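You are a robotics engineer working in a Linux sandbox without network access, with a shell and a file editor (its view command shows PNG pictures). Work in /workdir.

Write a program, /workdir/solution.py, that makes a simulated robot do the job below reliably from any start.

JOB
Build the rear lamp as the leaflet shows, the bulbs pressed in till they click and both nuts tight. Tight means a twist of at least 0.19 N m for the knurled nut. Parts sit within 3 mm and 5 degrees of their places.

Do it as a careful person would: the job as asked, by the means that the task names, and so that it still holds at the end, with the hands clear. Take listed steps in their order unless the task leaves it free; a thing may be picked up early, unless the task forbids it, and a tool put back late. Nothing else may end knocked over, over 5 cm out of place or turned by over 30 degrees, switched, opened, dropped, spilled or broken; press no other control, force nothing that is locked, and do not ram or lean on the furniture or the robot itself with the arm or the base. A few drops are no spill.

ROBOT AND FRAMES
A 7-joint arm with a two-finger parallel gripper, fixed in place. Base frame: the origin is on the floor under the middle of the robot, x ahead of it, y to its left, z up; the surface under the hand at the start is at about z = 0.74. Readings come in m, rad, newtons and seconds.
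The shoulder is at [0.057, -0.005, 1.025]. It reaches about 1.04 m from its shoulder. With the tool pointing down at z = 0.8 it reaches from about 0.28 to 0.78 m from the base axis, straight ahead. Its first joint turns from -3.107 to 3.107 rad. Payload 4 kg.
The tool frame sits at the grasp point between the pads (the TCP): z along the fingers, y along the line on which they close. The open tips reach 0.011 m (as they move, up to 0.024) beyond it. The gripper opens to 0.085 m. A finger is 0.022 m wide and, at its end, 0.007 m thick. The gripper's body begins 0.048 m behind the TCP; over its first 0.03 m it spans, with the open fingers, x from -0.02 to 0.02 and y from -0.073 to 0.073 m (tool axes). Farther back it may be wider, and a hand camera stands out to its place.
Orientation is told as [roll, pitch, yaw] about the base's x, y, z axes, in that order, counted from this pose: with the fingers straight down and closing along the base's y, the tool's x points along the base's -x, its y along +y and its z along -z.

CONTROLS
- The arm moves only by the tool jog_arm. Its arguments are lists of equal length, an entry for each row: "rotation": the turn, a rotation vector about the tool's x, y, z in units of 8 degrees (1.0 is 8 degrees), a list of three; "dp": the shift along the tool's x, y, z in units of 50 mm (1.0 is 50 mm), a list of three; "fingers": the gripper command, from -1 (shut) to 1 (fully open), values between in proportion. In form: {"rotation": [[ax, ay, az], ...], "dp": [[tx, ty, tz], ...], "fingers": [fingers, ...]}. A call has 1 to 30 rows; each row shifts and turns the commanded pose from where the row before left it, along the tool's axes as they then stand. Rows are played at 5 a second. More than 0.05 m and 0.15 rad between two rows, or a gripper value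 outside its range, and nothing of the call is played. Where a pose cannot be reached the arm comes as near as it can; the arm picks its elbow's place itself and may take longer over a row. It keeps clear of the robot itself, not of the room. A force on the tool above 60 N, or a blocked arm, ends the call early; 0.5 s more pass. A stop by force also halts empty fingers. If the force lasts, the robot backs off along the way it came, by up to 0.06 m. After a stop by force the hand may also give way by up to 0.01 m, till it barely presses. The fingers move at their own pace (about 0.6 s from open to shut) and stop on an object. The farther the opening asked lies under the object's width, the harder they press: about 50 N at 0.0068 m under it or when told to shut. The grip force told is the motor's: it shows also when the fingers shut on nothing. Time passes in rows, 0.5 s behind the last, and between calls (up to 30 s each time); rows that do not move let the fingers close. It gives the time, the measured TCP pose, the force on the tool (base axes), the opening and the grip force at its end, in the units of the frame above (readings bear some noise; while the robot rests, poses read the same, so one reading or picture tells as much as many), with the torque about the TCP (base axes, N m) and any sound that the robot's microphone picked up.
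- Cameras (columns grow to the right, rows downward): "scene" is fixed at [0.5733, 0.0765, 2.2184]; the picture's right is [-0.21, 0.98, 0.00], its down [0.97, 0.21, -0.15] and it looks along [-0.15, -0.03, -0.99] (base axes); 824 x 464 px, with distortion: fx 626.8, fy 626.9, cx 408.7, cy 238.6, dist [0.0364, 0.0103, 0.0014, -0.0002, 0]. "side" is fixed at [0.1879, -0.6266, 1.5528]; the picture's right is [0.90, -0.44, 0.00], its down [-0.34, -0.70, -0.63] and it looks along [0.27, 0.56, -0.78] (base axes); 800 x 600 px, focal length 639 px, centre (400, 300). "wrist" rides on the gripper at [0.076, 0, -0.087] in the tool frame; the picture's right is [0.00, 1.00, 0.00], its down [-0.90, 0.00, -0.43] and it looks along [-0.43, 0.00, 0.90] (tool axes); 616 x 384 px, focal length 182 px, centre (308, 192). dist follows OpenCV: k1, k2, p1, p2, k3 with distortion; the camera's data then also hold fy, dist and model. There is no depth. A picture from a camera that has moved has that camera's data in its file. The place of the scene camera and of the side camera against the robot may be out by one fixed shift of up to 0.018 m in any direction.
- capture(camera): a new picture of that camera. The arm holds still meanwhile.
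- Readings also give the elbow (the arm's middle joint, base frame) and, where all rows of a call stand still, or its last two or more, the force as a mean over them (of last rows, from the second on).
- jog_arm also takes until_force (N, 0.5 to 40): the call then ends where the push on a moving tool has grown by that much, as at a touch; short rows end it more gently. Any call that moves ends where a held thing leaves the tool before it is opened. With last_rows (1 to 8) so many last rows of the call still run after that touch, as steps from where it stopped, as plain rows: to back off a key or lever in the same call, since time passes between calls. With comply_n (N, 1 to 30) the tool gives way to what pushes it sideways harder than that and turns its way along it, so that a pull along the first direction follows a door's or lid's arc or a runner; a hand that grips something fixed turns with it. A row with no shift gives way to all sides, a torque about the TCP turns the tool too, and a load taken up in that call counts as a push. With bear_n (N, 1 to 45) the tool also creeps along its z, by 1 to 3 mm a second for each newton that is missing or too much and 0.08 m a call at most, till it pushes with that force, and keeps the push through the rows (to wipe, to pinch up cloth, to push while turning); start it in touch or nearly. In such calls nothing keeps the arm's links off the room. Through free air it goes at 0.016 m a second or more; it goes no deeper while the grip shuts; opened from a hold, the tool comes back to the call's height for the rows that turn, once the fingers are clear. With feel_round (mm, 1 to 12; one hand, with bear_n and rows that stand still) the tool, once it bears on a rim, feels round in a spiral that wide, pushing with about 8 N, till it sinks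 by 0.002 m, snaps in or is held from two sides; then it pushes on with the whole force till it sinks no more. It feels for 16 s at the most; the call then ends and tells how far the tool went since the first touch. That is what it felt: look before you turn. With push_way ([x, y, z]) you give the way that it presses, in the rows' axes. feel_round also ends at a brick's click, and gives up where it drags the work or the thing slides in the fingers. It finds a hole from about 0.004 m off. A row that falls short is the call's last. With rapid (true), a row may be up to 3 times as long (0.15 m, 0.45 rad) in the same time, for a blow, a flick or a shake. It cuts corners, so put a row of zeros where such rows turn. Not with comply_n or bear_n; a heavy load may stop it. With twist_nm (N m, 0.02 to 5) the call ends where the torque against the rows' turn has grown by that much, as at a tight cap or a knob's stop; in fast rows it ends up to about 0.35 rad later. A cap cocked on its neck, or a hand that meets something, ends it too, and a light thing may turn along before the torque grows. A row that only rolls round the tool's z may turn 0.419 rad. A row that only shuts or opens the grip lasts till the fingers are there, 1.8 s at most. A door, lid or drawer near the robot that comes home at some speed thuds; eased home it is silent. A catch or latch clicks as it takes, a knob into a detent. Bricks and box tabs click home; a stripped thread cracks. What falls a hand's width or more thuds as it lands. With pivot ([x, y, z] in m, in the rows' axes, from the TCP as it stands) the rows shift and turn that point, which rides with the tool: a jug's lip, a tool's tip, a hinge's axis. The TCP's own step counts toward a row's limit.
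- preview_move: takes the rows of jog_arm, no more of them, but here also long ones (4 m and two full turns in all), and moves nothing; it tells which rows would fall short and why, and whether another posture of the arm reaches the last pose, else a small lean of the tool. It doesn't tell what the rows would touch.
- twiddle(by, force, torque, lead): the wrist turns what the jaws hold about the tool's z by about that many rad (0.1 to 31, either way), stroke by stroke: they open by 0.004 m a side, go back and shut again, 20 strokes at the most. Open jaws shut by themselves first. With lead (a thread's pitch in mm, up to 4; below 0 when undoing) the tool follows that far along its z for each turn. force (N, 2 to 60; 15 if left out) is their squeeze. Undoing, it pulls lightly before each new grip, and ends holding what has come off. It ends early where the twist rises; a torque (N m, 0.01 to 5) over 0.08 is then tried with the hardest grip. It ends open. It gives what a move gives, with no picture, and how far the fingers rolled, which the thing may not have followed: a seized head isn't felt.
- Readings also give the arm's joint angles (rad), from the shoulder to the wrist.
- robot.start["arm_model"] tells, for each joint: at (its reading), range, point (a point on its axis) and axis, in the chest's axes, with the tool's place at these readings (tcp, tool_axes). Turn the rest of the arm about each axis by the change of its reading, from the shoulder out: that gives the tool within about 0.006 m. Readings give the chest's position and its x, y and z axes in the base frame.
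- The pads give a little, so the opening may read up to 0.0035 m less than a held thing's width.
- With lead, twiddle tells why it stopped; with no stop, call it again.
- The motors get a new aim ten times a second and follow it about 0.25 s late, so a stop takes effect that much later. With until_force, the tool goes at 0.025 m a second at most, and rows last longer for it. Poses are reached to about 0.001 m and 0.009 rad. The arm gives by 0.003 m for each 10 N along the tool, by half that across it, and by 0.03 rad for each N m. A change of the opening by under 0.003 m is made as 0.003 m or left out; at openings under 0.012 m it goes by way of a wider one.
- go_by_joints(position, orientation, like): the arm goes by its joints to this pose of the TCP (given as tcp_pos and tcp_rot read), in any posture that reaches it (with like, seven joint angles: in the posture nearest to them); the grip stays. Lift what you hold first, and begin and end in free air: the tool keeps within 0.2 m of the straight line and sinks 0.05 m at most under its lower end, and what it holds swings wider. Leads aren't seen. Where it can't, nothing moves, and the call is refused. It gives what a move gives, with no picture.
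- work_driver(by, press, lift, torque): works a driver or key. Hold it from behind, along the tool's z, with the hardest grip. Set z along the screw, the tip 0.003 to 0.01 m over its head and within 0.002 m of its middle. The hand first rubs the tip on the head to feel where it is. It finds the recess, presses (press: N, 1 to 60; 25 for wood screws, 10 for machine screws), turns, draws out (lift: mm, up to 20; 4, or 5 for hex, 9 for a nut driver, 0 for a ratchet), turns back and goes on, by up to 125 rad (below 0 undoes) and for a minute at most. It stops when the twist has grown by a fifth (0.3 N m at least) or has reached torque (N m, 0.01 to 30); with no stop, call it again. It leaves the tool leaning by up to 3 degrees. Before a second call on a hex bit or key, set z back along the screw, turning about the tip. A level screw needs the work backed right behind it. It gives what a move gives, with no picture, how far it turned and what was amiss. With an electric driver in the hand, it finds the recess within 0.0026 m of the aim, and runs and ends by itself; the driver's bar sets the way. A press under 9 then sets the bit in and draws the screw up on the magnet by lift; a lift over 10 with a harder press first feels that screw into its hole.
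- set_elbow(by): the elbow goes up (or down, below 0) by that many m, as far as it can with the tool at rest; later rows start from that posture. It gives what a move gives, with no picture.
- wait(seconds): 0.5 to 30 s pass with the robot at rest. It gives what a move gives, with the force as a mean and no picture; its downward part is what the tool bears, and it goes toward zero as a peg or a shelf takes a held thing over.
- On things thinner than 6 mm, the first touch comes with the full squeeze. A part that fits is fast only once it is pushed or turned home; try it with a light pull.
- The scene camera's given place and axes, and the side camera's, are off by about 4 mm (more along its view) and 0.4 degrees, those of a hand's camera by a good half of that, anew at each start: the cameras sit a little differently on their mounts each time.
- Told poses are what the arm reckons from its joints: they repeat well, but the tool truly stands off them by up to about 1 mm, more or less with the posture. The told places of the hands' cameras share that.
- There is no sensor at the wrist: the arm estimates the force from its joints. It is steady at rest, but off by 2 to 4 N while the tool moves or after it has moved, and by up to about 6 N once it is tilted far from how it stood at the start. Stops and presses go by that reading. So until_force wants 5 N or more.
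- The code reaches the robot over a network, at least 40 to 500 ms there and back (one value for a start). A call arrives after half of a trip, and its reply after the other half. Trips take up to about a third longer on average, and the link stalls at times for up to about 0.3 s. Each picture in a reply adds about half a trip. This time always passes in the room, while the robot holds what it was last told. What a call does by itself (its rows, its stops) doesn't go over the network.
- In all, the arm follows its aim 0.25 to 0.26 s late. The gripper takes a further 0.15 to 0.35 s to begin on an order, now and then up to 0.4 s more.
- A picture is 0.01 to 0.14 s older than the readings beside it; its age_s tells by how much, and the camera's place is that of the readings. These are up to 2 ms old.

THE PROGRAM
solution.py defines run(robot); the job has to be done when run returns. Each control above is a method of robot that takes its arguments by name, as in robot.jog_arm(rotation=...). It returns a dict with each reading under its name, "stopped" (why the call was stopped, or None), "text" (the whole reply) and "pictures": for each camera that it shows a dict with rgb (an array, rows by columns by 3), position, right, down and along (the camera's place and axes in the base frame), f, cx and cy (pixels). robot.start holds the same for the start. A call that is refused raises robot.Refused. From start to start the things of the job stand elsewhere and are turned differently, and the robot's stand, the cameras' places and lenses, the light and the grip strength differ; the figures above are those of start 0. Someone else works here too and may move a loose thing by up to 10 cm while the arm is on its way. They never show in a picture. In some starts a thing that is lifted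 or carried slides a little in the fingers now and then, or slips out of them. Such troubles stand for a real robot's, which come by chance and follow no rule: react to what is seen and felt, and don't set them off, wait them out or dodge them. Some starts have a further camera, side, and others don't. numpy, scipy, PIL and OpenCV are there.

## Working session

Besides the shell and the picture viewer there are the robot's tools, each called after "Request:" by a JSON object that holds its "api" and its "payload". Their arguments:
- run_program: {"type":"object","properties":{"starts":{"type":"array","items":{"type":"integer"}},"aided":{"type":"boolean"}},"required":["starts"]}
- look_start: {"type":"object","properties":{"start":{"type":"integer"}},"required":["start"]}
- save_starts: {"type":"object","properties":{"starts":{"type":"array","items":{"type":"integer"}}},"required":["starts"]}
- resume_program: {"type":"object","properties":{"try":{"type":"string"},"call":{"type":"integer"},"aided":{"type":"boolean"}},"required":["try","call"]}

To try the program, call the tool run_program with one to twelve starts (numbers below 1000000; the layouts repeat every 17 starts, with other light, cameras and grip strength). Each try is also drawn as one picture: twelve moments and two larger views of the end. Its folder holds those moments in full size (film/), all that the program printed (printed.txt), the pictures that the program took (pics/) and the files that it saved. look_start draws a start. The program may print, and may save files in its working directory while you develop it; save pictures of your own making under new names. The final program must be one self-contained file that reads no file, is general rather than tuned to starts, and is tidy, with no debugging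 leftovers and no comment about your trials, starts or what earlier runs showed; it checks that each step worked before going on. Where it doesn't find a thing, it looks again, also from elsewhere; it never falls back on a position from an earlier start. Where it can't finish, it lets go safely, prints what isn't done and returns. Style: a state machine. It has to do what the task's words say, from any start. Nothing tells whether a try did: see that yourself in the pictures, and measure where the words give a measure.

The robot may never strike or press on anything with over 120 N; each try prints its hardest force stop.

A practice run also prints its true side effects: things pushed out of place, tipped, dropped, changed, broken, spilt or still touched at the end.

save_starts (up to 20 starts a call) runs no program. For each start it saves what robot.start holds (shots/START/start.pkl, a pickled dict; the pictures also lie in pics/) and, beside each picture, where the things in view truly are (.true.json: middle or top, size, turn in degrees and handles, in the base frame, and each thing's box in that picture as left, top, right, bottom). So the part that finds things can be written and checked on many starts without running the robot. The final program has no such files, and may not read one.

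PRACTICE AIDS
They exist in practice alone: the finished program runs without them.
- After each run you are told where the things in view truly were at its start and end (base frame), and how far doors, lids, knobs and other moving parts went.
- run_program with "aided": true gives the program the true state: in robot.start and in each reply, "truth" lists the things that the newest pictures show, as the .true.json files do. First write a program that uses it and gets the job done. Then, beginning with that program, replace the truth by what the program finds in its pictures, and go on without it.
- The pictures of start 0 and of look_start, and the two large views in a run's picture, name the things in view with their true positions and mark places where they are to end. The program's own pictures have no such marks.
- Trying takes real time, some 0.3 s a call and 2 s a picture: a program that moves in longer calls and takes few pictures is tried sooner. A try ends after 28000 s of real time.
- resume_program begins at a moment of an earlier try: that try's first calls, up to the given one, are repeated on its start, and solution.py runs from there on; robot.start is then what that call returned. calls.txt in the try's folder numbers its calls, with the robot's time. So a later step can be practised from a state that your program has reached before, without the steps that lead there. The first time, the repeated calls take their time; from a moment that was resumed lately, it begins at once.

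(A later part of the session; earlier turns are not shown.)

```bash
cd /workdir; ls -R runs/003_start0; cut -c1-400 runs/003_start0/printed.txt | grep -v "^chest\|^elbow" | head -60; grep -n "preview\|short" runs/003_start0/printed.txt | cut -c1-900; cat runs/003_start0/calls.txt | cut -c1-150 | head -8
```

```text
runs/003_start0:
calls.txt
film
film.png
pics
printed.txt
solution.py

runs/003_start0/film:
00_0s.png
01_6s.png
02_6s.png
03_13s.png
04_13s.png
05_19s.png
06_19s.png
07_24s.png
08_24s.png
09_28s.png
10_28s.png
11_29s.png

runs/003_start0/pics:
000_scene.json
000_scene.png
000_side.json
000_side.png
000_wrist.json
000_wrist.png
002_wrist.json
002_wrist.png
004_wrist.json
004_wrist.png
007_wrist.json
007_wrist.png
009_wrist.json
009_wrist.png
011_wrist.json
011_wrist.png
014_wrist.json
014_wrist.png
016_wrist.json
016_wrist.png
020_wrist.json
020_wrist.png
023_wrist.json
023_wrist.png
028_scene.json
028_scene.png
029_side.json
029_side.png
['Refused', '__class__', '__delattr__', '__dict__', '__dir__', '__doc__', '__eq__', '__firstlineno__', '__format__', '__ge__', '__getattr__', '__getattribute__', '__getstate__', '__gt__', '__hash__', '__init__', '__init_subclass__', '__le__', '__lt__', '__module__', '__ne__', '__new__', '__reduce__', '__reduce_ex__', '__repr__', '__setattr__', '__sizeof__', '__static_attributes__', '__str__', '__s
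[{'name': 'lamp gasket', 'centre': [0.5, 0.255, 0.756], 'size': [0.28, 0.058, 0.004], 'yaw': -2.0, 'tilt': 0, 'foot_top_z': [0.754, 0.758]}, {'name': 'lamp reflector', 'centre': [0.499, 0.361, 0.762], 'size': [0.28, 0.058, 0.016], 'yaw': 9.0, 'tilt': 0, 'foot_top_z': [0.754, 0.77]}, {'name': 'amber lens', 'centre': [0.347, -0.193, 0.756], 'size': [0.053, 0.053, 0.032], 'yaw': 124.0, 'tilt': 0, 'fo
move [0.68, 0.05, 0.93] [0, -0.6, 0] 8 real 1.0479962825775146 []
clock: 2.3
tcp_pos: [0.68, 0.0507, 0.9301]
tcp_rot: [-0.002, -0.599, 0.002]
wrist_force: [0.6, 1.7, 1.4]
torque: [-0.31, 0.25, -0.18]
width: 0.0851
gripper_force: 0.0
joint angles: [-0.372, 0.651, -0.749, 1.737, 1.169, 0.543, 2.072]
joints allow a turn about the tool's z of: [6.283, -1.047]
cap 0.5974352359771729 taken dict_keys(['stopped', 'text', 'taken', 'truth', 'pictures'])
move [0.72, 0.12, 0.95] [0, -0.6, 0] 3 real 0.7096419334411621 []
clock: 4.4
tcp_pos: [0.7196, 0.1189, 0.9498]
tcp_rot: [0.0, -0.599, 0.002]
wrist_force: [-0.2, 0.3, 1.4]
torque: [-0.16, 0.18, -0.05]
width: 0.0851
gripper_force: 0.1
joint angles: [-0.202, 0.723, -0.761, 1.527, 1.112, 0.703, 2.098]
joints allow a turn about the tool's z of: [6.283, -1.047]
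cap 0.4868454933166504 taken dict_keys(['stopped', 'text', 'taken', 'truth', 'pictures'])
move [0.72, -0.02, 0.95] [0, -0.6, 0] 4 real 0.7480640411376953 []
clock: 6.5
tcp_pos: [0.7198, -0.0189, 0.9516]
tcp_rot: [0.004, -0.602, -0.003]
wrist_force: [0.7, 2.2, 1.6]
torque: [-0.19, 0.22, -0.24]
width: 0.0851
gripper_force: 0.1
joint angles: [-0.552, 0.733, -0.871, 1.58, 1.061, 0.618, 2.365]
joints allow a turn about the tool's z of: [6.283, -0.698]
cap 0.6963474750518799 taken dict_keys(['stopped', 'text', 'taken', 'truth', 'pictures'])
move [0.5, 0.05, 0.9] [0, 0, 0] 6 real 0.925631046295166 []
clock: 9.1
tcp_pos: [0.4996, 0.0502, 0.899]
tcp_rot: [-0.007, 0.0, -0.002]
wrist_force: [0.0, 0.7, 0.1]
torque: [0.03, -0.12, 0.01]
width: 0.0851
gripper_force: 0.1
joint angles: [-0.501, 0.703, -1.002, 1.723, 0.665, 1.098, 2.423]
joints allow a turn about the tool's z of: [6.283, -1.047]
cap 0.5446503162384033 taken dict_keys(['stopped', 'text', 'taken', 'truth', 'pictures'])
move [0.52, 0.05, 0.83] [0, 0, 0] 2 real 0.6986515522003174 []
clock: 11.0
tcp_pos: [0.5209, 0.0497, 0.8295]
tcp_rot: [0.005, 0.0, -0.002]
wrist_force: [-0.2, 1.2, -0.2]
torque: [-0.16, -0.09, 0.08]
width: 0.0851
gripper_force: 0.1
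joint angles: [-0.438, 0.834, -0.902, 1.731, 0.773, 0.974, 2.372]
joints allow a turn about the tool's z of: [6.283, -1.047]
cap 0.5170061588287354 taken dict_keys(['stopped', 'text', 'taken', 'truth', 'pictures'])
move [0.52, 0.16, 0.83] [0, 0, 0] 3 real 0.6931905746459961 []
clock: 12.9
tcp_pos: [0.5194, 0.1606, 0.8305]
168:{'stopped': None, 'text': 'would fall short: row 1 (row 1: joint 7 at its end (1 is at the shoulder); short by 0.271 m and 0.0 rad; no clear posture reaches the last pose from here)', 'would fall short': 'row 1 (row 1: joint 7 at its end (1 is at the shoulder); short by 0.271 m and 0.0 rad; no clear posture reaches the last pose from here)', 'truth': [{'name': 'lamp gasket', 'centre': [0.5, 0.255, 0.756], 'size': [0.28, 0.058, 0.004], 'yaw': -2.0, 'tilt': 0, 'foot_top_z': [0.754, 0.758]}, {'name': 'lamp reflector', 'centre': [0.499, 0.361, 0.762], 'size': [0.28, 0.058, 0.016], 'yaw': 9.0, 'tilt': 0, 'foot_top_z': [0.754, 0.77]}, {'name': 'amber lens', 'centre': [0.347, -0.193, 0.756], 'size': [0.053, 0.053, 0.032], 'yaw': 124.0, 'tilt': 0, 'foot_top_z': [0.74, 0.772]}, {'name': 'red lens', 'centre': [0.375, -0.397, 0.756], 'size': [0.053, 0.053, 0.032], 'yaw': 115.0, 'tilt': 0, 'foot
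1 2.3 s jog_arm
2 2.6 s capture
3 4.4 s jog_arm
4 4.7 s capture
5 6.5 s jog_arm
6 6.8 s capture
7 9.1 s jog_arm
8 9.5 s capture
```

```bash
cd /workdir; cat > mont.py <<'EOF'
#!/usr/bin/env python3
"""mont.py out cols scale [crop x0,y0,x1,y1] files..."""
import sys,cv2,numpy as np,os
out,cols,sc=sys.argv[1],int(sys.argv[2]),float(sys.argv[3]); a=sys.argv[4:]; crop=None
if a[0]=='crop': crop=list(map(int,a[1].split(','))); a=a[2:]
ims=[]
for f in a:
    im=cv2.imread(f)
    if crop: im=im[crop[1]:crop[3],crop[0]:crop[2]]
    im=cv2.resize(im,None,fx=sc,fy=sc,interpolation=cv2.INTER_CUBIC if sc>1 else cv2.INTER_AREA)
    cv2.putText(im,os.path.basename(f)[:-4],(4,14),0,0.5,(0,255,255),1); ims.append(im)
h=max(i.shape[0] for i in ims); w=max(i.shape[1] for i in ims)
rows=(len(ims)+cols-1)//cols; M=np.zeros((rows*h,cols*w,3),np.uint8)
for k,i in enumerate(ims): M[k//cols*h:k//cols*h+i.shape[0],k%cols*w:k%cols*w+i.shape[1]]=i
cv2.imwrite(out,M)
EOF
chmod +x mont.py; P=runs/003_start0/pics; ./mont.py v/a.png 1 2.6 crop 60,0,560,290 $P/002_wrist.png $P/004_wrist.png; ./mont.py v/b.png 2 1.5 $P/009_wrist.png $P/011_wrist.png $P/014_wrist.png $P/016_wrist.png $P/020_wrist.png $P/023_wrist.png
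```

```text
(no output)
```

View /workdir/v/a.png

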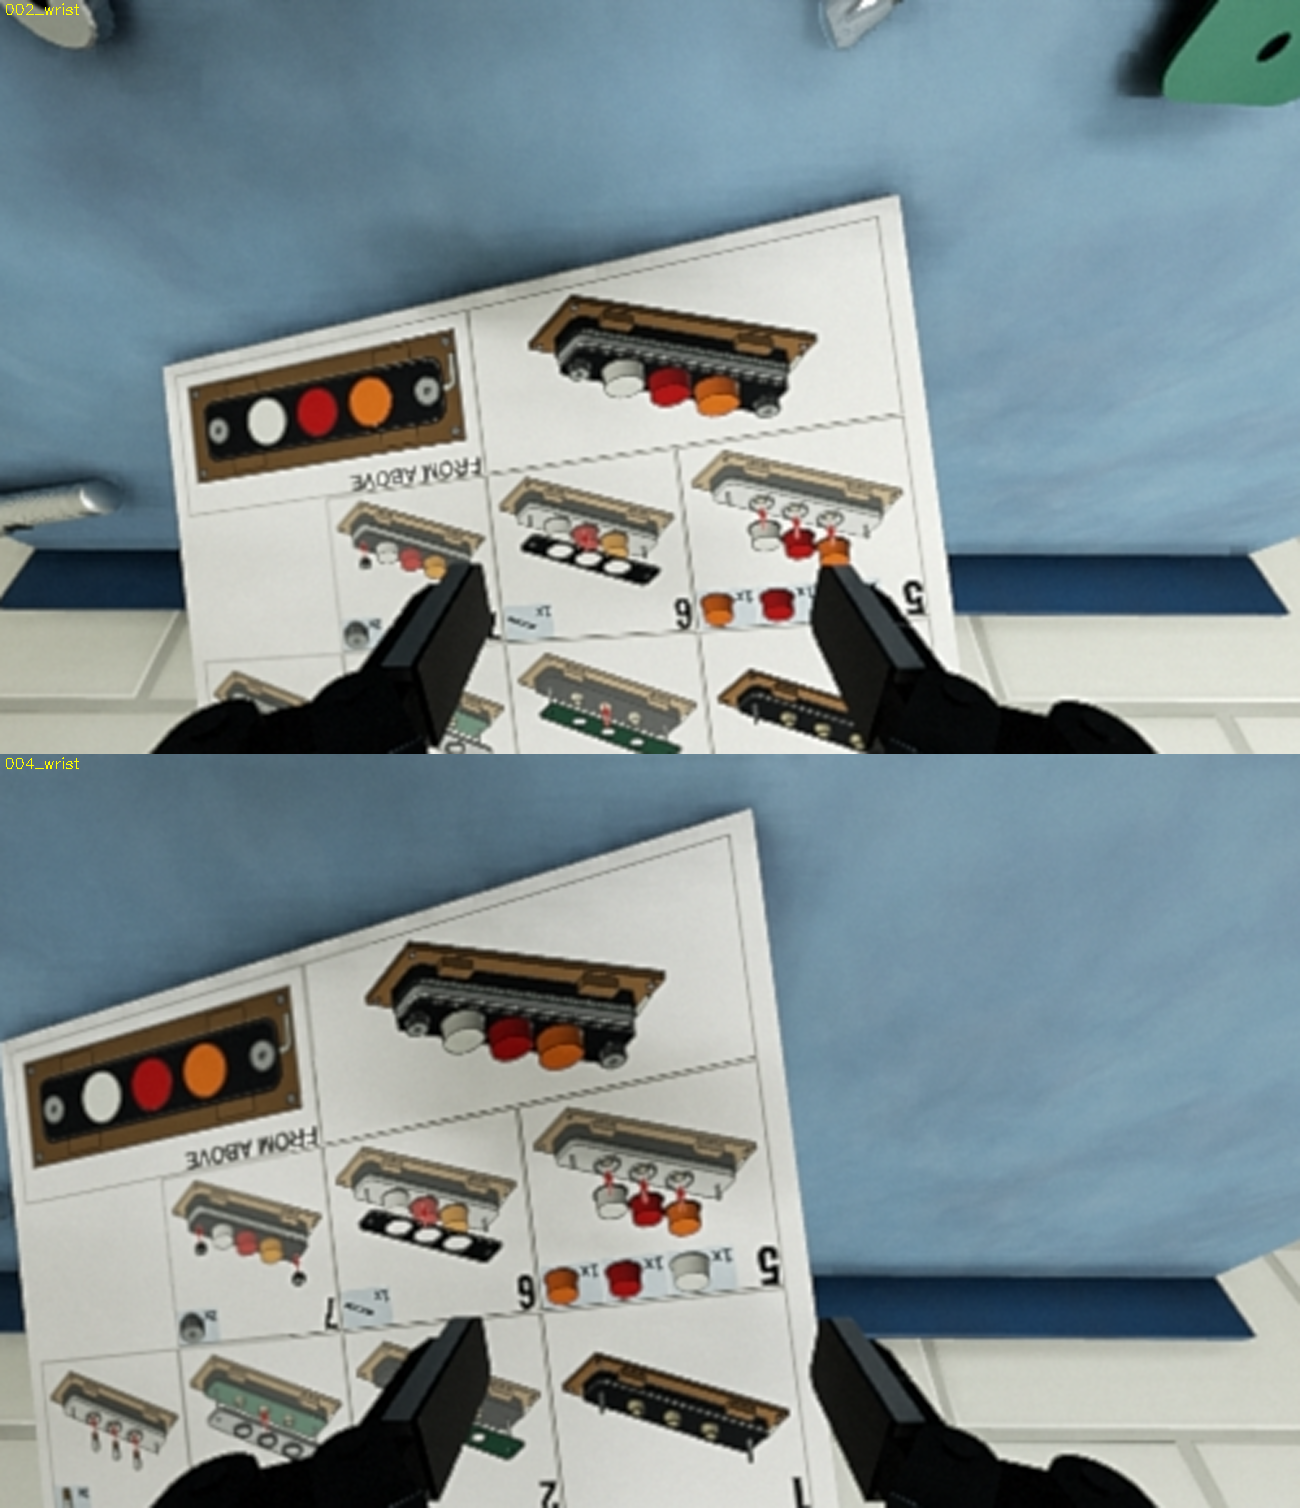

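View /workdir/v/b.png

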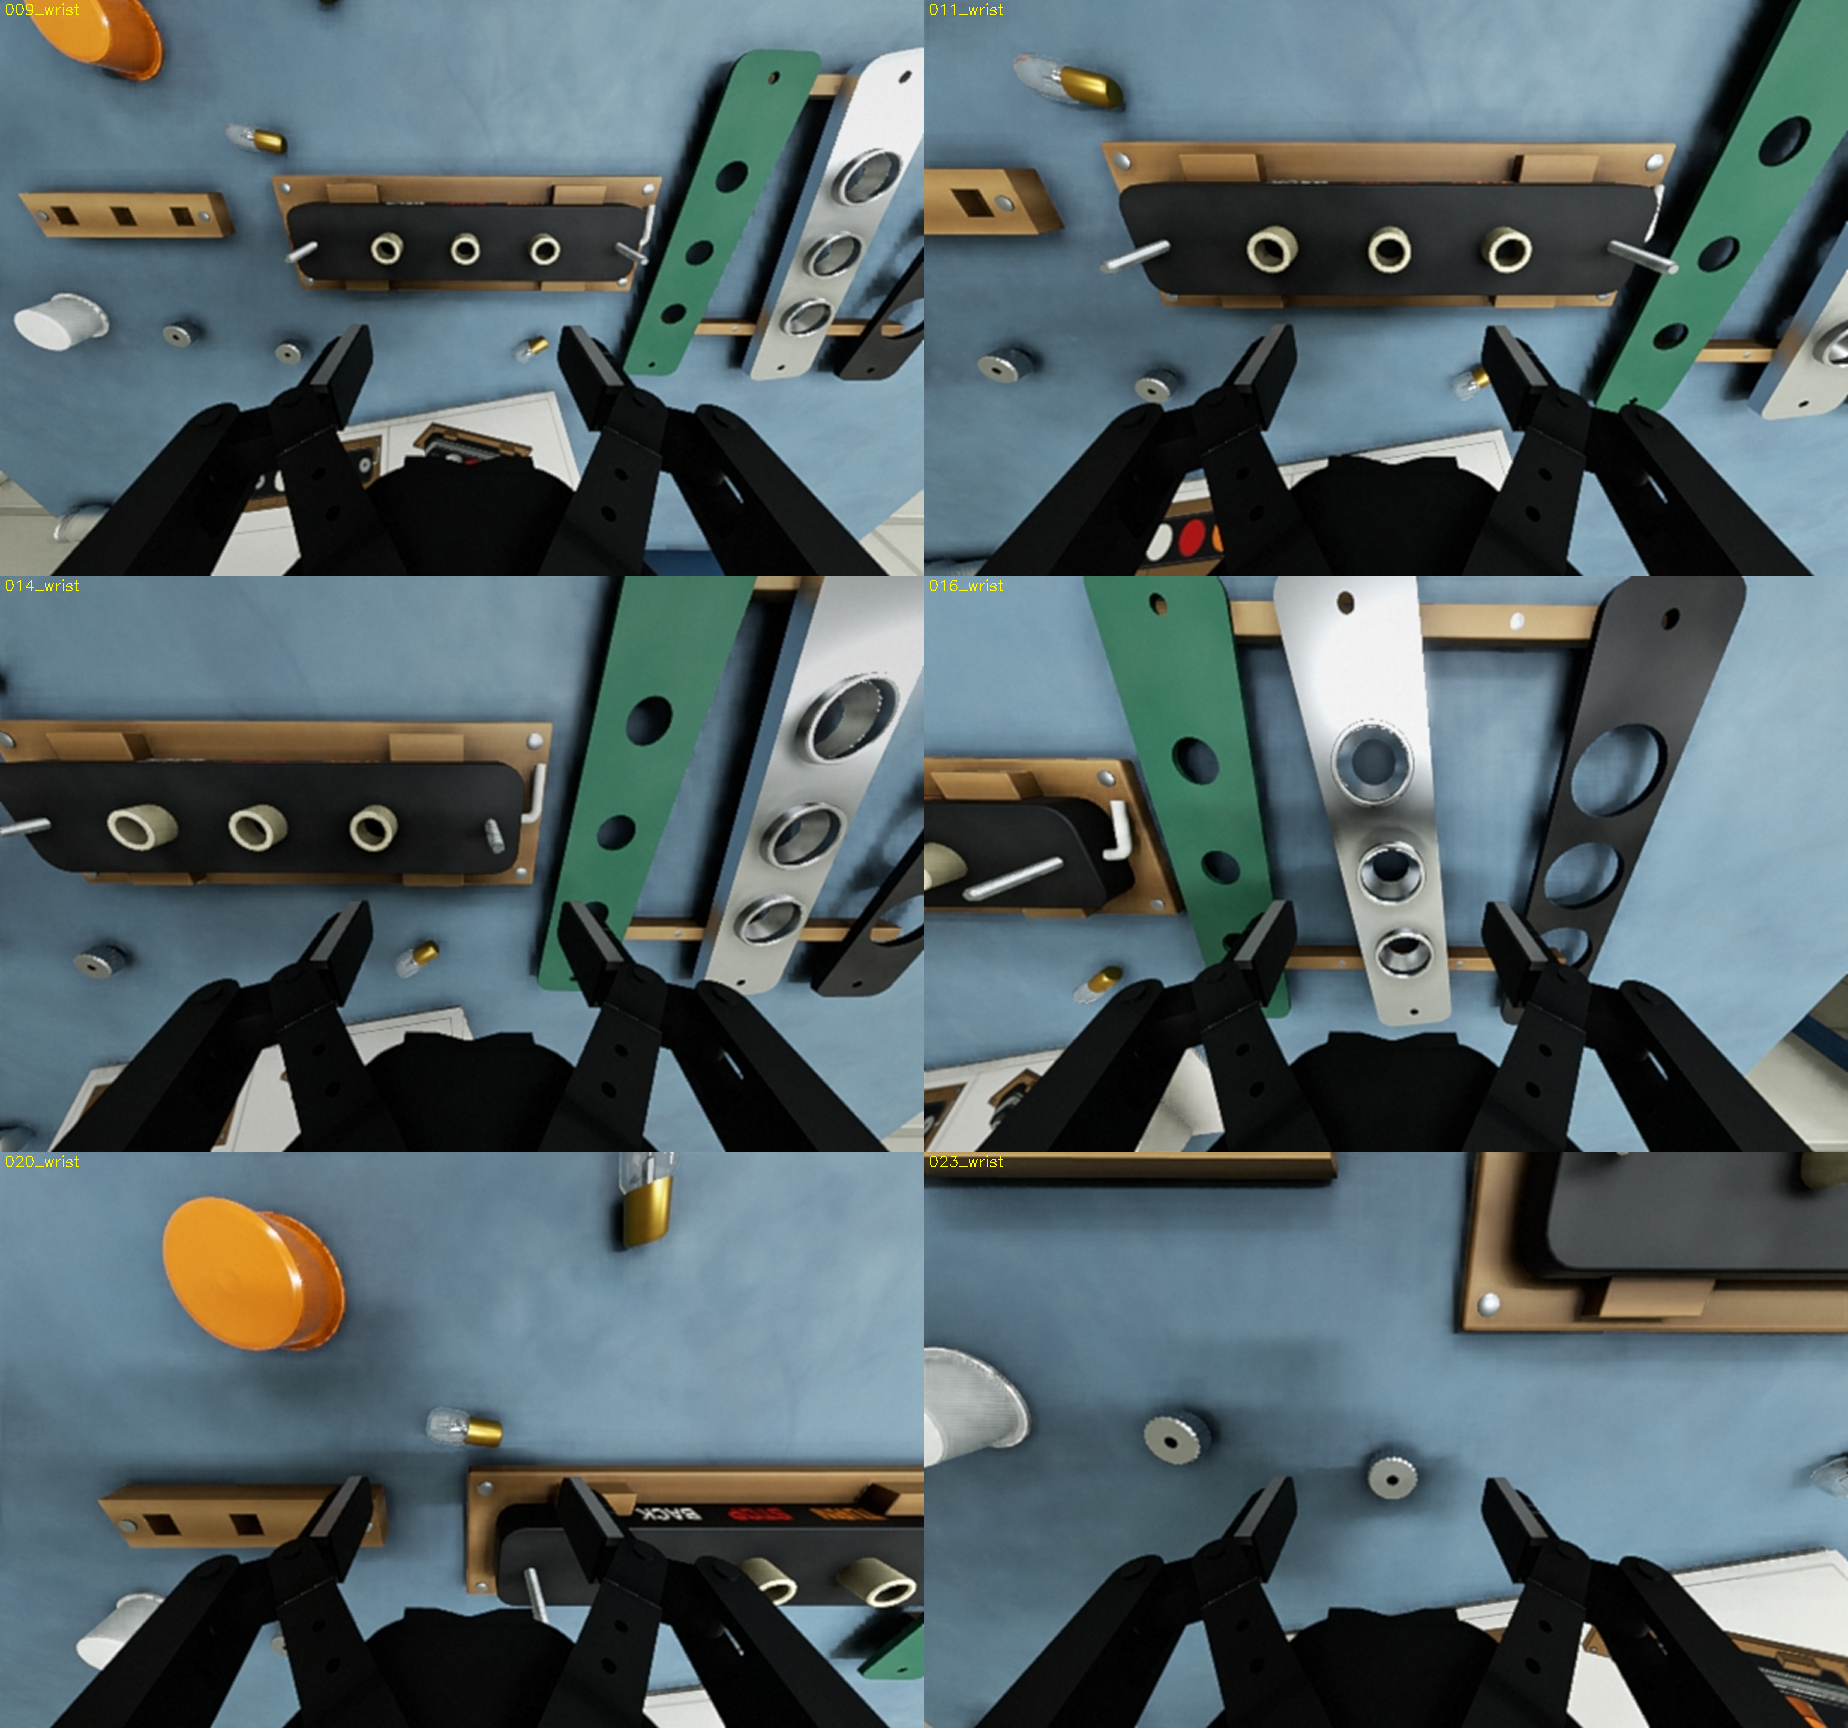

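```bash
cd /workdir; cat > lib.py <<'EOF'
import numpy as np, cv2, json, glob, os, pickle
def load(f):
    f=f.replace('.png','').replace('.json','')
    p=json.load(open(f+'.json')); p['rgb']=cv2.imread(f+'.png')[:,:,::-1].copy()
    for k in ('position','right','down','along'): p[k]=np.array(p[k])
    return p
def project(p,X):
    X=np.asarray(X,float); d=X-p['position']; z=d@p['along']; x=d@p['right']/z; y=d@p['down']/z
    if 'dist' in p:
        k1,k2,p1,p2,k3=p['dist']; r2=x*x+y*y; g=1+k1*r2+k2*r2*r2+k3*r2**3
        x,y=x*g+2*p1*x*y+p2*(r2+2*x*x), y*g+p1*(r2+2*y*y)+2*p2*x*y
    return np.stack([p['cx']+p['f']*x-0.5,p['cy']+p.get('fy',p['f'])*y-0.5],-1)
def ray(p,uv):
    uv=np.asarray(uv,float)+0.5
    x=(uv[...,0]-p['cx'])/p['f']; y=(uv[...,1]-p['cy'])/p['f']
    return x[...,None]*p['right']+y[...,None]*p['down']+p['along']
def onz(p,uv,z):
    r=ray(p,uv); return p['position']+r*((z-p['position'][2])/r[...,2])[...,None]
def ortho(p,c,z,w,h,res,yaw=0):
    u=(np.arange(int(w/res))-int(w/res)/2)*res; v=(np.arange(int(h/res))-int(h/res)/2)*res
    U,V=np.meshgrid(u,v); ex=np.array([-np.sin(yaw),np.cos(yaw)]); ey=np.array([np.cos(yaw),np.sin(yaw)])
    X=np.dstack([c[0]+U*ex[0]+V*ey[0],c[1]+U*ex[1]+V*ey[1],np.full_like(U,z)])
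    uv=project(p,X).astype(np.float32)
    return cv2.remap(p['rgb'],uv[...,0],uv[...,1],cv2.INTER_CUBIC)
def grid(im,res,step=0.01):
    im=im.copy(); h,w=im.shape[:2]; s=step/res
    for k in range(-60,60):
        for l in range(-60,60):
            x,y=int(round(w/2+k*s)),int(round(h/2+l*s))
            if 0<=x<w and 0<=y<h: cv2.circle(im,(x,y),2 if (k%5==0 and l%5==0) else 0,(255,0,255),-1); im[y,max(x-1,0):x+2]=(255,0,255)
    return im
def save(f,im): cv2.imwrite(f,np.ascontiguousarray(im[:,:,::-1]))
def tri(obs):
    A=np.zeros((3,3));b=np.zeros(3)
    for p,uv in obs:
        r=ray(p,uv); r/=np.linalg.norm(r); M=np.eye(3)-np.outer(r,r); A+=M; b+=M@p['position']
    X=np.linalg.solve(A,b); return X,[np.round(project(p,X)-uv,1).tolist() for p,uv in obs]
EOF
python3 -c "
from lib import *
P='runs/003_start0/pics/'
p={k:load(P+f'{k:03d}_wrist') for k in (9,11,14,16,20,23)}
o={9:(0,0),11:(924,0),14:(0,576),16:(924,576),20:(0,1152),23:(924,1152)}
def T(name,d):
    obs=[(p[k],(np.array(v)-o[k]+0.5)/1.5-0.5) for k,v in d.items()]; X,e=tri(obs); print(name,X.round(4),e)
T('sock-',{9:(385,249),11:(1269,251),14:(134,829)})
T('sock0',{9:(465,250),11:(1390,252),14:(252,830)})
T('sock+',{9:(545,250),11:(1510,252),14:(372,830)})
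T('stud+top',{9:(644,261),11:(1672,267),14:(496,846),16:(970,893)})
T('stud+foot',{9:(618,247),11:(1613,246),14:(490,824),16:(1058,862)})
T('stud-top',{9:(290,260),11:(1106,267)})
T('stud-foot',{9:(314,245),11:(1166,245),14:(46,823)})
T('screw',{9:(648,189),11:(1654,161),14:(535,741),16:(1106,778)})
T('holderhole',{9:(182,216),11:(978,204)})
T('holderscrew',{9:(205,216),11:(1005,203)})
T('g0',{9:(731,177),11:(1784,141),14:(649,720),16:(1195,761)})
T('g1',{9:(699,252),11:(1718,254),14:(616,832),16:(1220,867)})
ims=[grid(ortho(p[9],(0.5,0.255),0.758,0.32,0.08,0.00025,np.radians(-92)),0.00025),grid(ortho(p[16],(0.5,0.255),0.758,0.32,0.08,0.00025,np.radians(-92)),0.00025),grid(ortho(p[16],(0.499,0.361),0.766,0.32,0.08,0.00025,np.radians(-81)),0.00025),grid(ortho(p[16],(0.503,0.481),0.760,0.32,0.08,0.00025,np.radians(-89)),0.00025),grid(ortho(p[11],(0.48,0.05),0.774,0.32,0.08,0.00025,0),0.00025)]
save('v/a.png',np.vstack(ims))
"
```

```text
sock- [ 0.4888 -0.0111  0.7786] [[-0.1, -0.1], [0.1, -0.1], [0.0, 0.2]]
sock0 [0.489  0.0515 0.78  ] [[0.1, -0.2], [-0.1, -0.2], [0.1, 0.4]]
sock+ [0.4891 0.1136 0.7796] [[0.1, -0.1], [-0.1, -0.3], [-0.0, 0.4]]
stud+top [0.4888 0.1759 0.8025] [[-0.4, -1.0], [-0.2, -0.3], [0.5, 0.3], [-0.2, 1.7]]
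stud+foot [0.4897 0.1764 0.7674] [[0.1, -0.6], [-0.4, -0.4], [0.1, 0.4], [-0.0, 0.9]]
stud-top [ 0.4874 -0.0693  0.8065] [[-0.1, -0.6], [0.2, 1.0]]
stud-foot [ 0.4888 -0.0722  0.7677] [[-0.1, -0.1], [0.2, 0.0], [-0.0, 0.2]]
screw [0.4472 0.2016 0.7456] [[0.1, -0.6], [0.4, 0.2], [-0.4, -0.0], [0.5, 0.6]]
holderhole [ 0.4698 -0.1927  0.746 ] [[0.0, 0.1], [0.0, -0.0]]
holderscrew [ 0.468  -0.1639  0.7554] [[0.0, 0.0], [0.0, 0.0]]
g0 [0.4374 0.2589 0.7532] [[0.4, -0.9], [-0.0, -0.1], [-0.3, 0.6], [0.2, 0.8]]
g1 [0.4991 0.2564 0.7532] [[0.1, -0.2], [0.1, -0.6], [-0.2, 0.2], [0.1, 0.7]]
```

View /workdir/v/a.png

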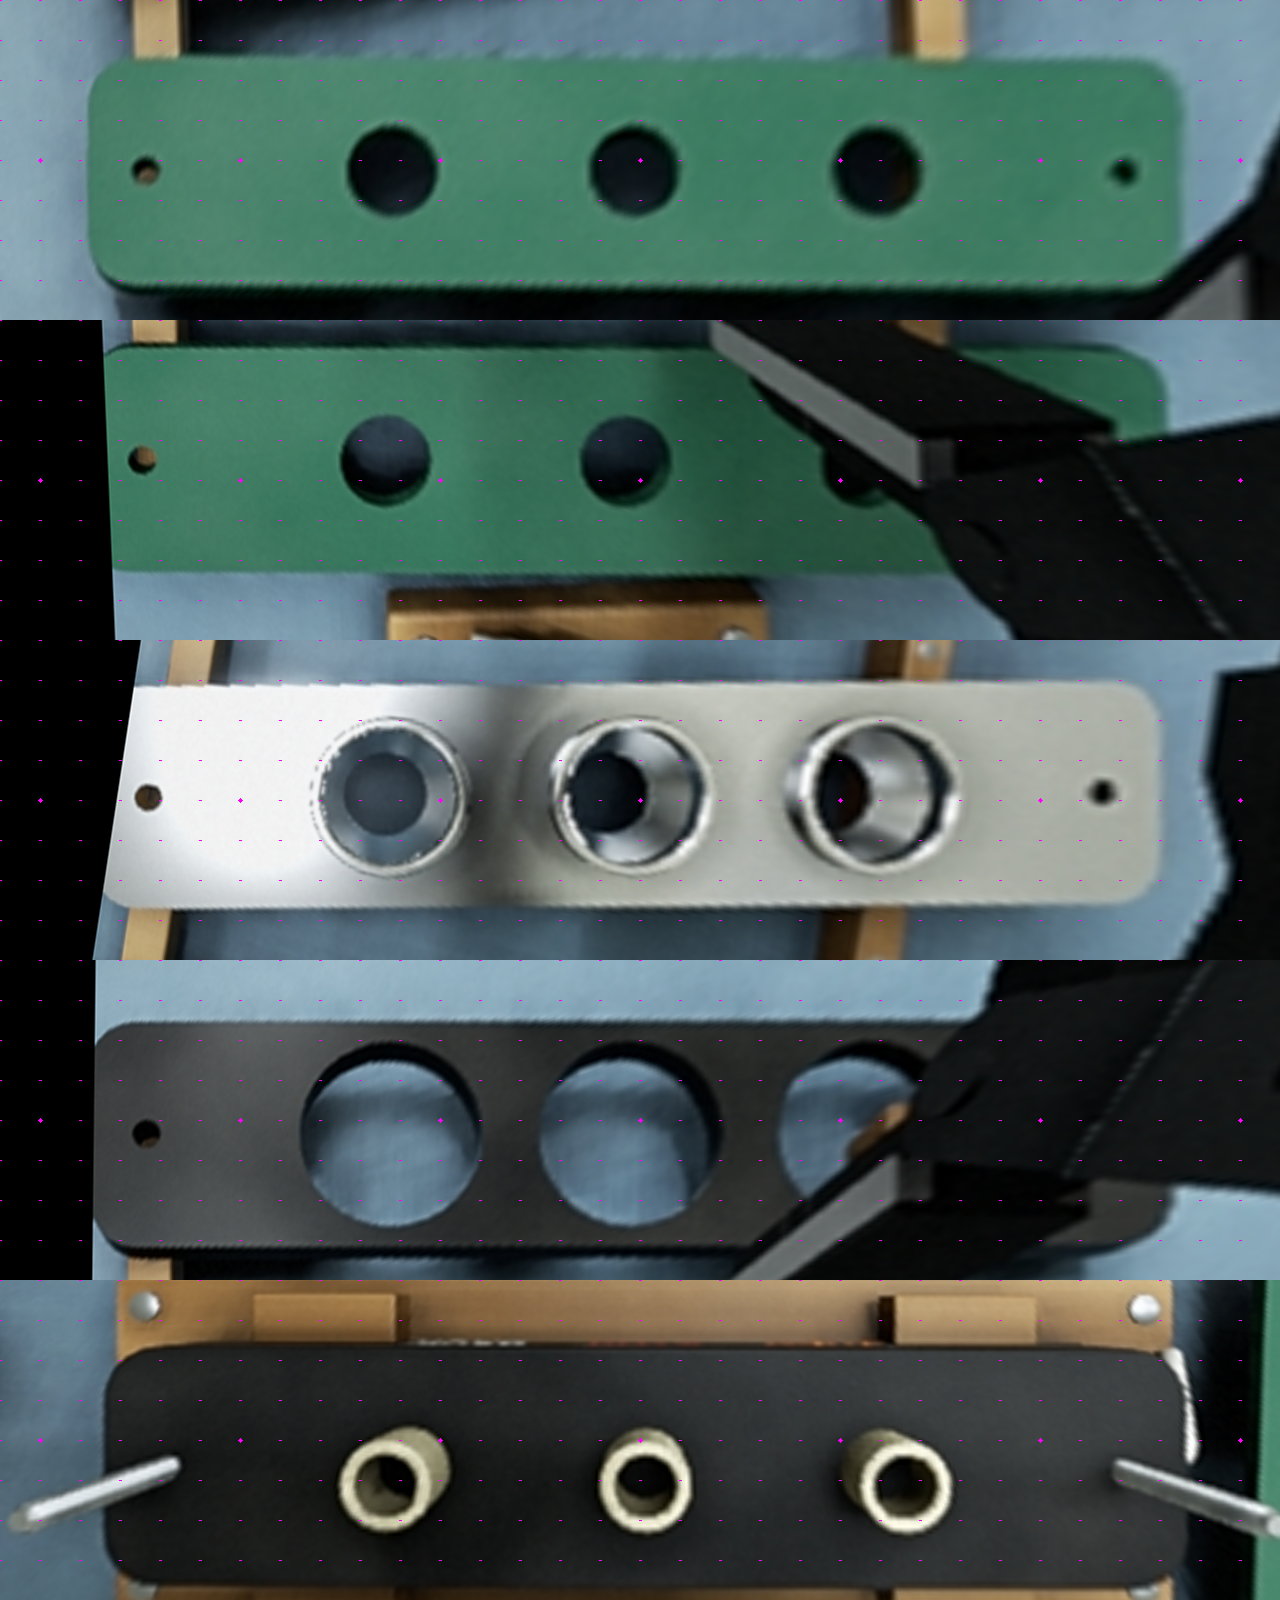

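```bash
cd /workdir; cat > solution.py <<'EOF'
import numpy as np, pickle, time, sys, os
from scipy.spatial.transform import Rotation as Rot
np.set_printoptions(precision=2,suppress=True,linewidth=200)
R0=np.diag([-1.,1,-1])
def rot(rpy): return Rot.from_euler('xyz',rpy).as_matrix()@R0
def run(robot):
    st={'r':robot.start,'P':np.array(robot.start['tcp_pos']),'R':rot(robot.start['tcp_rot']),'f':1.0}
    def show(tag,r):
        e=(np.array(r['tcp_pos'])-st['P'])*1000; a=Rot.from_matrix(rot(r['tcp_rot'])@st['R'].T).as_rotvec()*1000
        print(tag,'t',r['clock'],'err',e,a,'F',r['wrist_force'],r.get('mean force'),'w',r['width'],r['gripper_force'],'q',r['joint angles'],r['stopped'])
    def move(p,rpy,f=None,step=0.04,**kw):
        if f is not None: st['f']=f
        P=st['P']; R=st['R']; R1=rot(rpy)
        rv=Rot.from_matrix(R.T@R1).as_rotvec()
        n=int(max(np.linalg.norm(np.array(p)-P)/step,np.linalg.norm(rv)/0.12,0))+1
        rots=[];dps=[]
        for i in range(n):
            Ri=R@Rot.from_rotvec(rv*i/n).as_matrix()
            dps.append((Ri.T@(np.array(p)-P)/n/0.05).tolist()); rots.append((rv/n/np.radians(8)).tolist())
        r=robot.jog_arm(rotation=rots,dp=dps,fingers=[st['f']]*n,**kw); st['r']=r
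        st['P']=np.array(p); st['R']=R1
        show('%s %s'%(np.round(p,4).tolist(),rpy),r)
        return r
    def cap(c='wrist'): return robot.capture(camera=c)
    move([0.5,0.05,0.9],[0,0,0]); show('wait',robot.wait(seconds=1))
    move([0.5,0.05,0.9],[0,0,0])
    for k in range(1,5): move([0.5+0.0003*k,0.05,0.9],[0,0,0])
    for k in range(1,5): move([0.5012,0.05+0.0003*k,0.9],[0,0,0])
    for k in range(1,5): move([0.5012,0.0512,0.9],[0,0,0.003*k])
    for k in range(1,5): move([0.5012,0.0512,0.9],[0,0,0.012-0.003*k])
    for k in range(1,7): move([0.5012,0.0512,0.9-0.008*k],[0,0,0])
    for k in range(1,4): move([0.5012,0.0512,0.852+0.008*k],[0,0,0])
    move([0.5012,0.0512,0.85],[0,0,0],step=0.004)
    move([0.5012,0.0512,0.9],[0,0,0],step=0.004)
    move([0.5012,0.0512,0.85],[0,0,0],step=0.004,until_force=10)
    move([0.45,-0.35,0.95],[0,0,0])
    for f in (1,0.6,0.3,0,-0.3,-0.6,-1):
        move([0.45,-0.35,0.95],[0,0,0],f); cap()
    move([0.40,-0.30,1.1],[0,0,0],1); cap('side'); cap('scene')
    move([0.40,-0.30,1.1],[0,0,1.1]); cap('side'); cap('scene')
    move([0.40,-0.2,1.05],[0,-0.9,-0.45]); cap('side'); cap('scene')
    move([0.40,-0.2,1.05],[0,-0.9,-0.45],-1); cap('side'); cap('scene')
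    move([0.55,-0.28,0.8],[0,0,0],-1)
    r=move([0.55,-0.28,0.75],[0,0,0],step=0.003,until_force=8); print(r['text'])
    show('wait',robot.wait(seconds=1))
    r=robot.jog_arm(rotation=[[0,0,0]],dp=[[0,0,-0.2]],fingers=[-1]); print(r['text'])
EOF
```

```text
(no output)
```

Request:
{"api": "run_program", "payload": {"starts": [0]}}

```text
start 0: the program ran to its end; ended at 79 s after 62 calls; force stops 0; side effects: none; picture: runs/004_start0/film.png
truly, at the start (base frame, m): lamp gasket middle [0.5, 0.255, 0.756], turned -2.0 degrees; lamp reflector middle [0.499, 0.361, 0.762], turned 9.0 degrees; amber lens middle [0.347, -0.193, 0.756], turned 124.0 degrees; red lens middle [0.375, -0.397, 0.756], turned 115.0 degrees; white lens middle [0.578, -0.36, 0.756], turned -82.0 degrees; lamp bezel middle [0.503, 0.481, 0.757], turned 1.0 degrees; lamp bulb middle [0.613, 0.122, 0.749], turned -168.0 degrees; lamp bulb middle [0.313, -0.045, 0.749], turned 82.0 degrees; lamp bulb middle [0.412, -0.112, 0.749], turned 144.0 degrees; knurled nut middle [0.616, -0.14, 0.748], turned -62.0 degrees; knurled nut middle [0.594, -0.25, 0.748], turned -117.0 degrees
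truly, at the end (base frame, m): lamp gasket middle [0.5, 0.255, 0.756], turned -2.0 degrees; lamp reflector middle [0.499, 0.361, 0.762], turned 9.0 degrees; amber lens middle [0.347, -0.193, 0.756], turned 124.0 degrees; red lens middle [0.375, -0.397, 0.756], turned 115.0 degrees; white lens middle [0.578, -0.36, 0.756], turned -82.0 degrees; lamp bezel middle [0.503, 0.481, 0.757], turned 1.0 degrees; lamp bulb middle [0.613, 0.122, 0.749], turned -168.0 degrees; lamp bulb middle [0.313, -0.045, 0.749], turned 82.0 degrees; lamp bulb middle [0.412, -0.112, 0.749], turned 144.0 degrees; knurled nut middle [0.616, -0.14, 0.748], turned -62.0 degrees; knurled nut middle [0.594, -0.25, 0.748], turned -117.0 degrees
 0.0 37.7 q [-1.321, 1.178, -1.695, 1.34, 1.21, 1.77, 3.061] None
[0.4, -0.3, 1.1] [0, 0, 0] t 58.8 err [-1.3 -0.1  0.6] [-5.  2.  0.] F [1.0, 0.6, 0.6] None w 0.0851 0.0 q [-1.368, 0.93, -1.845, 1.25, 1.002, 1.977, 3.051] None
[0.4, -0.3, 1.1] [0, 0, 1.1] t 61.0 err [-0.7  1.4 -0.6] [    2.33    -7.24 -1022.  ] F [0.7, 0.2, 0.2] None w 0.0851 0.1 q [-1.344, 0.998, -1.957, 1.264, 1.08, 2.047, 3.063] None
[0.4, -0.2, 1.05] [0, -0.9, -0.45] t 65.8 err [ 84.5 -46.3  -0.4] [    0.14    -3.86 -1021.08] F [0.4, 1.7, 1.7] None w 0.0851 0.0 q [-0.784, 0.654, -1.213, 1.81, 1.414, 1.702, 0.909] None
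[0.4, -0.2, 1.05] [0, -0.9, -0.45] t 68.3 err [ 84.4 -46.5  -0.4] [    0.14    -3.86 -1021.08] F [0.2, 2.0, 2.4] [0.19, 2.11, 2.5] w 0.0 39.6 q [-0.784, 0.654, -1.213, 1.808, 1.412, 1.702, 0.909] None
[0.55, -0.28, 0.8] [0, 0, 0] t 72.0 err [ -54.5 -137.2   -0.7] [   -1.53    -2.73 -1021.  ] F [0.1, 1.6, 0.7] None w 0.0 40.1 q [-1.234, 1.307, -1.323, 1.182, 1.234, 1.449, 2.227] None
[0.55, -0.28, 0.75] [0, 0, 0] t 76.0 err [ -54.8 -137.7   14.1] [   -4.38    -3.54 -1021.  ] F [-0.2, -0.1, 1.3] None w 0.0 39.9 q [-1.236, 1.356, -1.3, 1.203, 1.276, 1.401, 2.21] stopped in row 16: the force on the tool changed by as much as was asked; the commanded pose now lies on the row's line, as far along as the tool got
clock: 76.0
tcp_pos: [0.4952, -0.4177, 0.7641]
tcp_rot: [-0.002, -0.005, -1.021]
wrist_force: [-0.2, -0.1, 1.3]
torque: [0.21, -0.01, 0.19]
width: 0.0
gripper_force: 39.9
joint angles: [-1.236, 1.356, -1.3, 1.203, 1.276, 1.401, 2.21]
elbow: [0.185, -0.3901, 1.1199]
joints allow a turn about the tool's z of: [6.283, -0.873]
chest position: [-0.0001, 0.0001, 1.0247]
chest axes: [[1.0, 0.0, 0.0], [0.0, 1.0, 0.0], [0.0, 0.0, 1.0]]
stopped in row 16: the force on the tool changed by as much as was asked; the commanded pose now lies on the row's line, as far along as the tool got
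wait t 77.8 err [ -54.7 -137.6   14.1] [   -4.38    -3.54 -1021.  ] F [0.3, -0.2, 0.6] [0.25, -0.26, 0.56] w 0.0 40.1 q [-1.237, 1.356, -1.3, 1.203, 1.276, 1.4, 2.208] None
clock: 78.9
tcp_pos: [0.495, -0.4172, 0.7746]
tcp_rot: [-0.002, -0.007, -1.023]
wrist_force: [-0.7, 0.2, -0.5]
torque: [-0.35, -0.21, -0.03]
width: 0.0
gripper_force: 40.3
joint angles: [-1.237, 1.34, -1.306, 1.203, 1.262, 1.412, 2.211]
elbow: [0.184, -0.389, 1.1268]
joints allow a turn about the tool's z of: [6.283, -0.873]
chest position: [-0.0001, 0.0001, 1.0247]
chest axes: [[1.0, 0.0, 0.0], [0.0, 1.0, 0.0], [0.0, 0.0, 1.0]]
```

```bash
cd /workdir; head -34 runs/004_start0/printed.txt | cut -c1-170 | sed 's/ w 0.*q / q /'; P=runs/004_start0/pics; ls $P | grep png | tr '\n' ' '; ./mont.py v/a.png 2 1 $(ls $P/*_side.png | tail -4)
```

```text
[0.5, 0.05, 0.9] [0, 0, 0] t 2.1 err [ 0.   0.2 -0.8] [2. 0. 0.] F [0.0, 1.1, 0.3] None q [-0.51, 0.707, -1.009, 1.721, 0.663, 1.098, 2.429] None
wait t 3.9 err [ 0.   0.1 -0.4] [ 2. -0. -2.] F [-0.1, 1.0, 0.5] [-0.02, 0.98, 0.26] q [-0.511, 0.705, -1.011, 1.721, 0.663, 1.098, 2.428] None
[0.5, 0.05, 0.9] [0, 0, 0] t 4.9 err [ 0.   0.1 -0.4] [ 2. -0. -2.] F [-0.3, 1.1, 0.5] [-0.01, 0.96, 0.27] q [-0.511, 0.705, -1.011, 1.721, 0.663, 1.098, 2.4
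[0.5003, 0.05, 0.9] [0, 0, 0] t 5.9 err [-0.3  0.1 -0.4] [ 2. -0. -2.] F [0.0, 0.7, 0.4] None q [-0.511, 0.705, -1.011, 1.721, 0.663, 1.098, 2.428] None
[0.5006, 0.05, 0.9] [0, 0, 0] t 6.9 err [ 0.2  0.  -0.4] [ 2. -0. -2.] F [-0.1, 1.3, 0.2] None q [-0.51, 0.707, -1.009, 1.719, 0.663, 1.1, 2.429] None
[0.5009, 0.05, 0.9] [0, 0, 0] t 7.9 err [-0.2 -0.1 -0.1] [ 2. -0. -2.] F [-0.5, 1.0, 0.4] None q [-0.51, 0.705, -1.011, 1.719, 0.663, 1.1, 2.429] None
[0.5012, 0.05, 0.9] [0, 0, 0] t 9.0 err [0.4 0.2 0.1] [ 0.  0. -2.] F [0.3, 1.2, -0.5] None q [-0.508, 0.707, -1.009, 1.716, 0.663, 1.101, 2.429] None
[0.5012, 0.0503, 0.9] [0, 0, 0] t 10.0 err [ 0.4 -0.1  0.1] [ 2. -0. -2.] F [0.2, 1.2, -0.5] None q [-0.508, 0.707, -1.009, 1.716, 0.663, 1.101, 2.429] None
[0.5012, 0.0506, 0.9] [0, 0, 0] t 11.0 err [ 0.4 -0.4  0.1] [ 2. -0. -2.] F [0.2, 1.3, -0.6] None q [-0.508, 0.707, -1.009, 1.716, 0.663, 1.101, 2.429] None
[0.5012, 0.0509, 0.9] [0, 0, 0] t 12.0 err [ 0.   0.2 -0.2] [ 2. -0. -2.] F [-0.2, 1.0, 0.2] None q [-0.506, 0.707, -1.009, 1.716, 0.663, 1.1, 2.428] None
[0.5012, 0.0512, 0.9] [0, 0, 0] t 13.1 err [ 0.1 -0.3 -0.1] [ 2. -0. -2.] F [-0.2, 1.0, 0.5] None q [-0.506, 0.707, -1.009, 1.716, 0.663, 1.1, 2.428] None
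[0.5012, 0.0512, 0.9] [0, 0, 0.003] t 14.1 err [ 0.1 -0.3 -0.1] [ 2.  0. -5.] F [-0.2, 0.9, 0.3] None q [-0.506, 0.707, -1.009, 1.716, 0.663, 1.1, 2.428] Non
[0.5012, 0.0512, 0.9] [0, 0, 0.006] t 15.1 err [ 0.1 -0.4 -0.1] [0. 0. 1.] F [-0.1, 0.6, 0.8] None q [-0.508, 0.709, -1.011, 1.716, 0.665, 1.101, 2.435] None
[0.5012, 0.0512, 0.9] [0, 0, 0.009000000000000001] t 16.1 err [ 0.1 -0.3 -0.2] [ 2.    0.02 -2.  ] F [-0.1, 0.5, 0.8] None q [-0.508, 0.709, -1.011, 1.716, 0
[0.5012, 0.0512, 0.9] [0, 0, 0.012] t 17.2 err [ 0.1 -0.3 -0.1] [ 2.    0.02 -5.  ] F [-0.1, 0.4, 0.8] None q [-0.508, 0.709, -1.011, 1.716, 0.665, 1.101, 2.
[0.5012, 0.0512, 0.9] [0, 0, 0.009000000000000001] t 18.2 err [ 0.1 -0.3 -0.1] [ 2.    0.02 -2.  ] F [-0.1, 0.3, 0.6] None q [-0.508, 0.709, -1.011, 1.716, 0
[0.5012, 0.0512, 0.9] [0, 0, 0.006] t 19.2 err [ 0.1 -0.3 -0.1] [2.   0.01 1.  ] F [0.0, 0.3, 0.8] None q [-0.508, 0.709, -1.011, 1.716, 0.665, 1.101, 2.435]
[0.5012, 0.0512, 0.9] [0, 0, 0.002999999999999999] t 20.2 err [ 0.1 -0.3 -0.1] [2.   0.01 4.  ] F [-0.2, 0.5, 0.8] None q [-0.508, 0.709, -1.011, 1.716, 0.66
[0.5012, 0.0512, 0.9] [0, 0, 0.0] t 21.2 err [ 0.1 -0.2 -0.1] [ 2. -0. -2.] F [-0.1, 0.1, 0.2] None q [-0.506, 0.707, -1.009, 1.716, 0.663, 1.1, 2.428] None
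[0.5012, 0.0512, 0.892] [0, 0, 0] t 22.2 err [ 0.3 -0.2 -0.1] [2. 0. 0.] F [0.1, 0.5, 0.5] None q [-0.499, 0.719, -0.998, 1.726, 0.675, 1.084, 2.419] None
[0.5012, 0.0512, 0.884] [0, 0, 0] t 23.2 err [-0.4 -0.4  0.3] [ 2. -0. -2.] F [1.1, -0.1, 0.9] None q [-0.496, 0.728, -0.988, 1.738, 0.686, 1.063, 2.409] Non
[0.5012, 0.0512, 0.876] [0, 0, 0] t 24.2 err [-0.3 -0.5  0.6] [0. 0. 0.] F [0.1, -0.3, 1.0] None q [-0.489, 0.738, -0.977, 1.749, 0.7, 1.047, 2.4] None
[0.5012, 0.0512, 0.868] [0, 0, 0] t 25.2 err [ 0.1 -0.2 -0.1] [ 2. -0. -2.] F [0.2, -0.4, 0.8] None q [-0.483, 0.75, -0.967, 1.758, 0.712, 1.026, 2.389] None
[0.5012, 0.0512, 0.86] [0, 0, 0] t 26.2 err [-0.1 -0.3 -0.2] [ 0.  0. -2.] F [0.0, 0.8, 0.7] None q [-0.475, 0.761, -0.953, 1.768, 0.726, 1.009, 2.379] None
[0.5012, 0.0512, 0.852] [0, 0, 0] t 27.2 err [ 0.1 -0.1  0. ] [0. 0. 0.] F [-0.4, 1.0, 0.5] None q [-0.469, 0.771, -0.942, 1.775, 0.738, 0.991, 2.37] None
[0.5012, 0.0512, 0.86] [0, 0, 0] t 28.3 err [ 0.5 -0.5  0.2] [ 2. -0. -2.] F [0.0, 1.1, 0.7] None q [-0.476, 0.759, -0.953, 1.768, 0.726, 1.009, 2.379] None
[0.5012, 0.0512, 0.868] [0, 0, 0] t 29.3 err [-0.1  0.   0.2] [ 2. -2. -2.] F [-0.2, 0.5, -0.7] None q [-0.482, 0.749, -0.965, 1.759, 0.712, 1.025, 2.388] No
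[0.5012, 0.0512, 0.876] [0, 0, 0] t 30.3 err [-0.6  0.  -0.3] [ 0.  0. -2.] F [-0.2, 1.4, -0.4] None q [-0.489, 0.737, -0.976, 1.751, 0.7, 1.042, 2.398] None
[0.5012, 0.0512, 0.85] [0, 0, 0] t 32.5 err [ 0.2 -0.3 -0.2] [0. 0. 0.] F [0.8, 0.2, 0.7] None q [-0.466, 0.775, -0.939, 1.777, 0.742, 0.986, 2.367] None
[0.5012, 0.0512, 0.9] [0, 0, 0] t 35.9 err [-0.2 -0.5 -0.5] [ 2. -0. -2.] F [0.2, 0.4, -0.9] None q [-0.506, 0.703, -1.004, 1.719, 0.66, 1.096, 2.429] None
[0.5012, 0.0512, 0.85] [0, 0, 0] t 39.4 err [-0.1  0.  -0.1] [0. 0. 0.] F [0.5, -1.0, 0.6] None q [-0.466, 0.773, -0.935, 1.778, 0.738, 0.984, 2.368] None
[0.45, -0.35, 0.95] [0, 0, 0] t 43.2 err [0.1 0.2 0.2] [0. 0. 0.] F [-0.2, 1.6, 0.3] None q [-1.319, 1.178, -1.695, 1.339, 1.21, 1.77, 3.061] None
[0.45, -0.35, 0.95] [0, 0, 0] t 45.0 err [-0.9 -0.2  0.1] [ 0. -2.  0.] F [-0.5, 1.4, 0.3] [-0.22, 1.55, 0.29] q [-1.323, 1.178, -1.695, 1.34, 1.21, 1.77, 3.
[0.45, -0.35, 0.95] [0, 0, 0] t 46.8 err [-0.8 -0.2  0.3] [0. 0. 0.] F [-0.4, 1.3, 0.3] [-0.4, 1.38, 0.2] q [-1.321, 1.178, -1.695, 1.34, 1.21, 1.77, 3.061] N
000_scene.png 000_side.png 000_wrist.png 042_wrist.png 044_wrist.png 046_wrist.png 049_wrist.png 051_wrist.png 053_wrist.png 056_wrist.png 058_side.png 059_scene.png 061_side.png 062_scene.png 064_side.png 065_scene.png 067_side.png 068_scene.png 
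```

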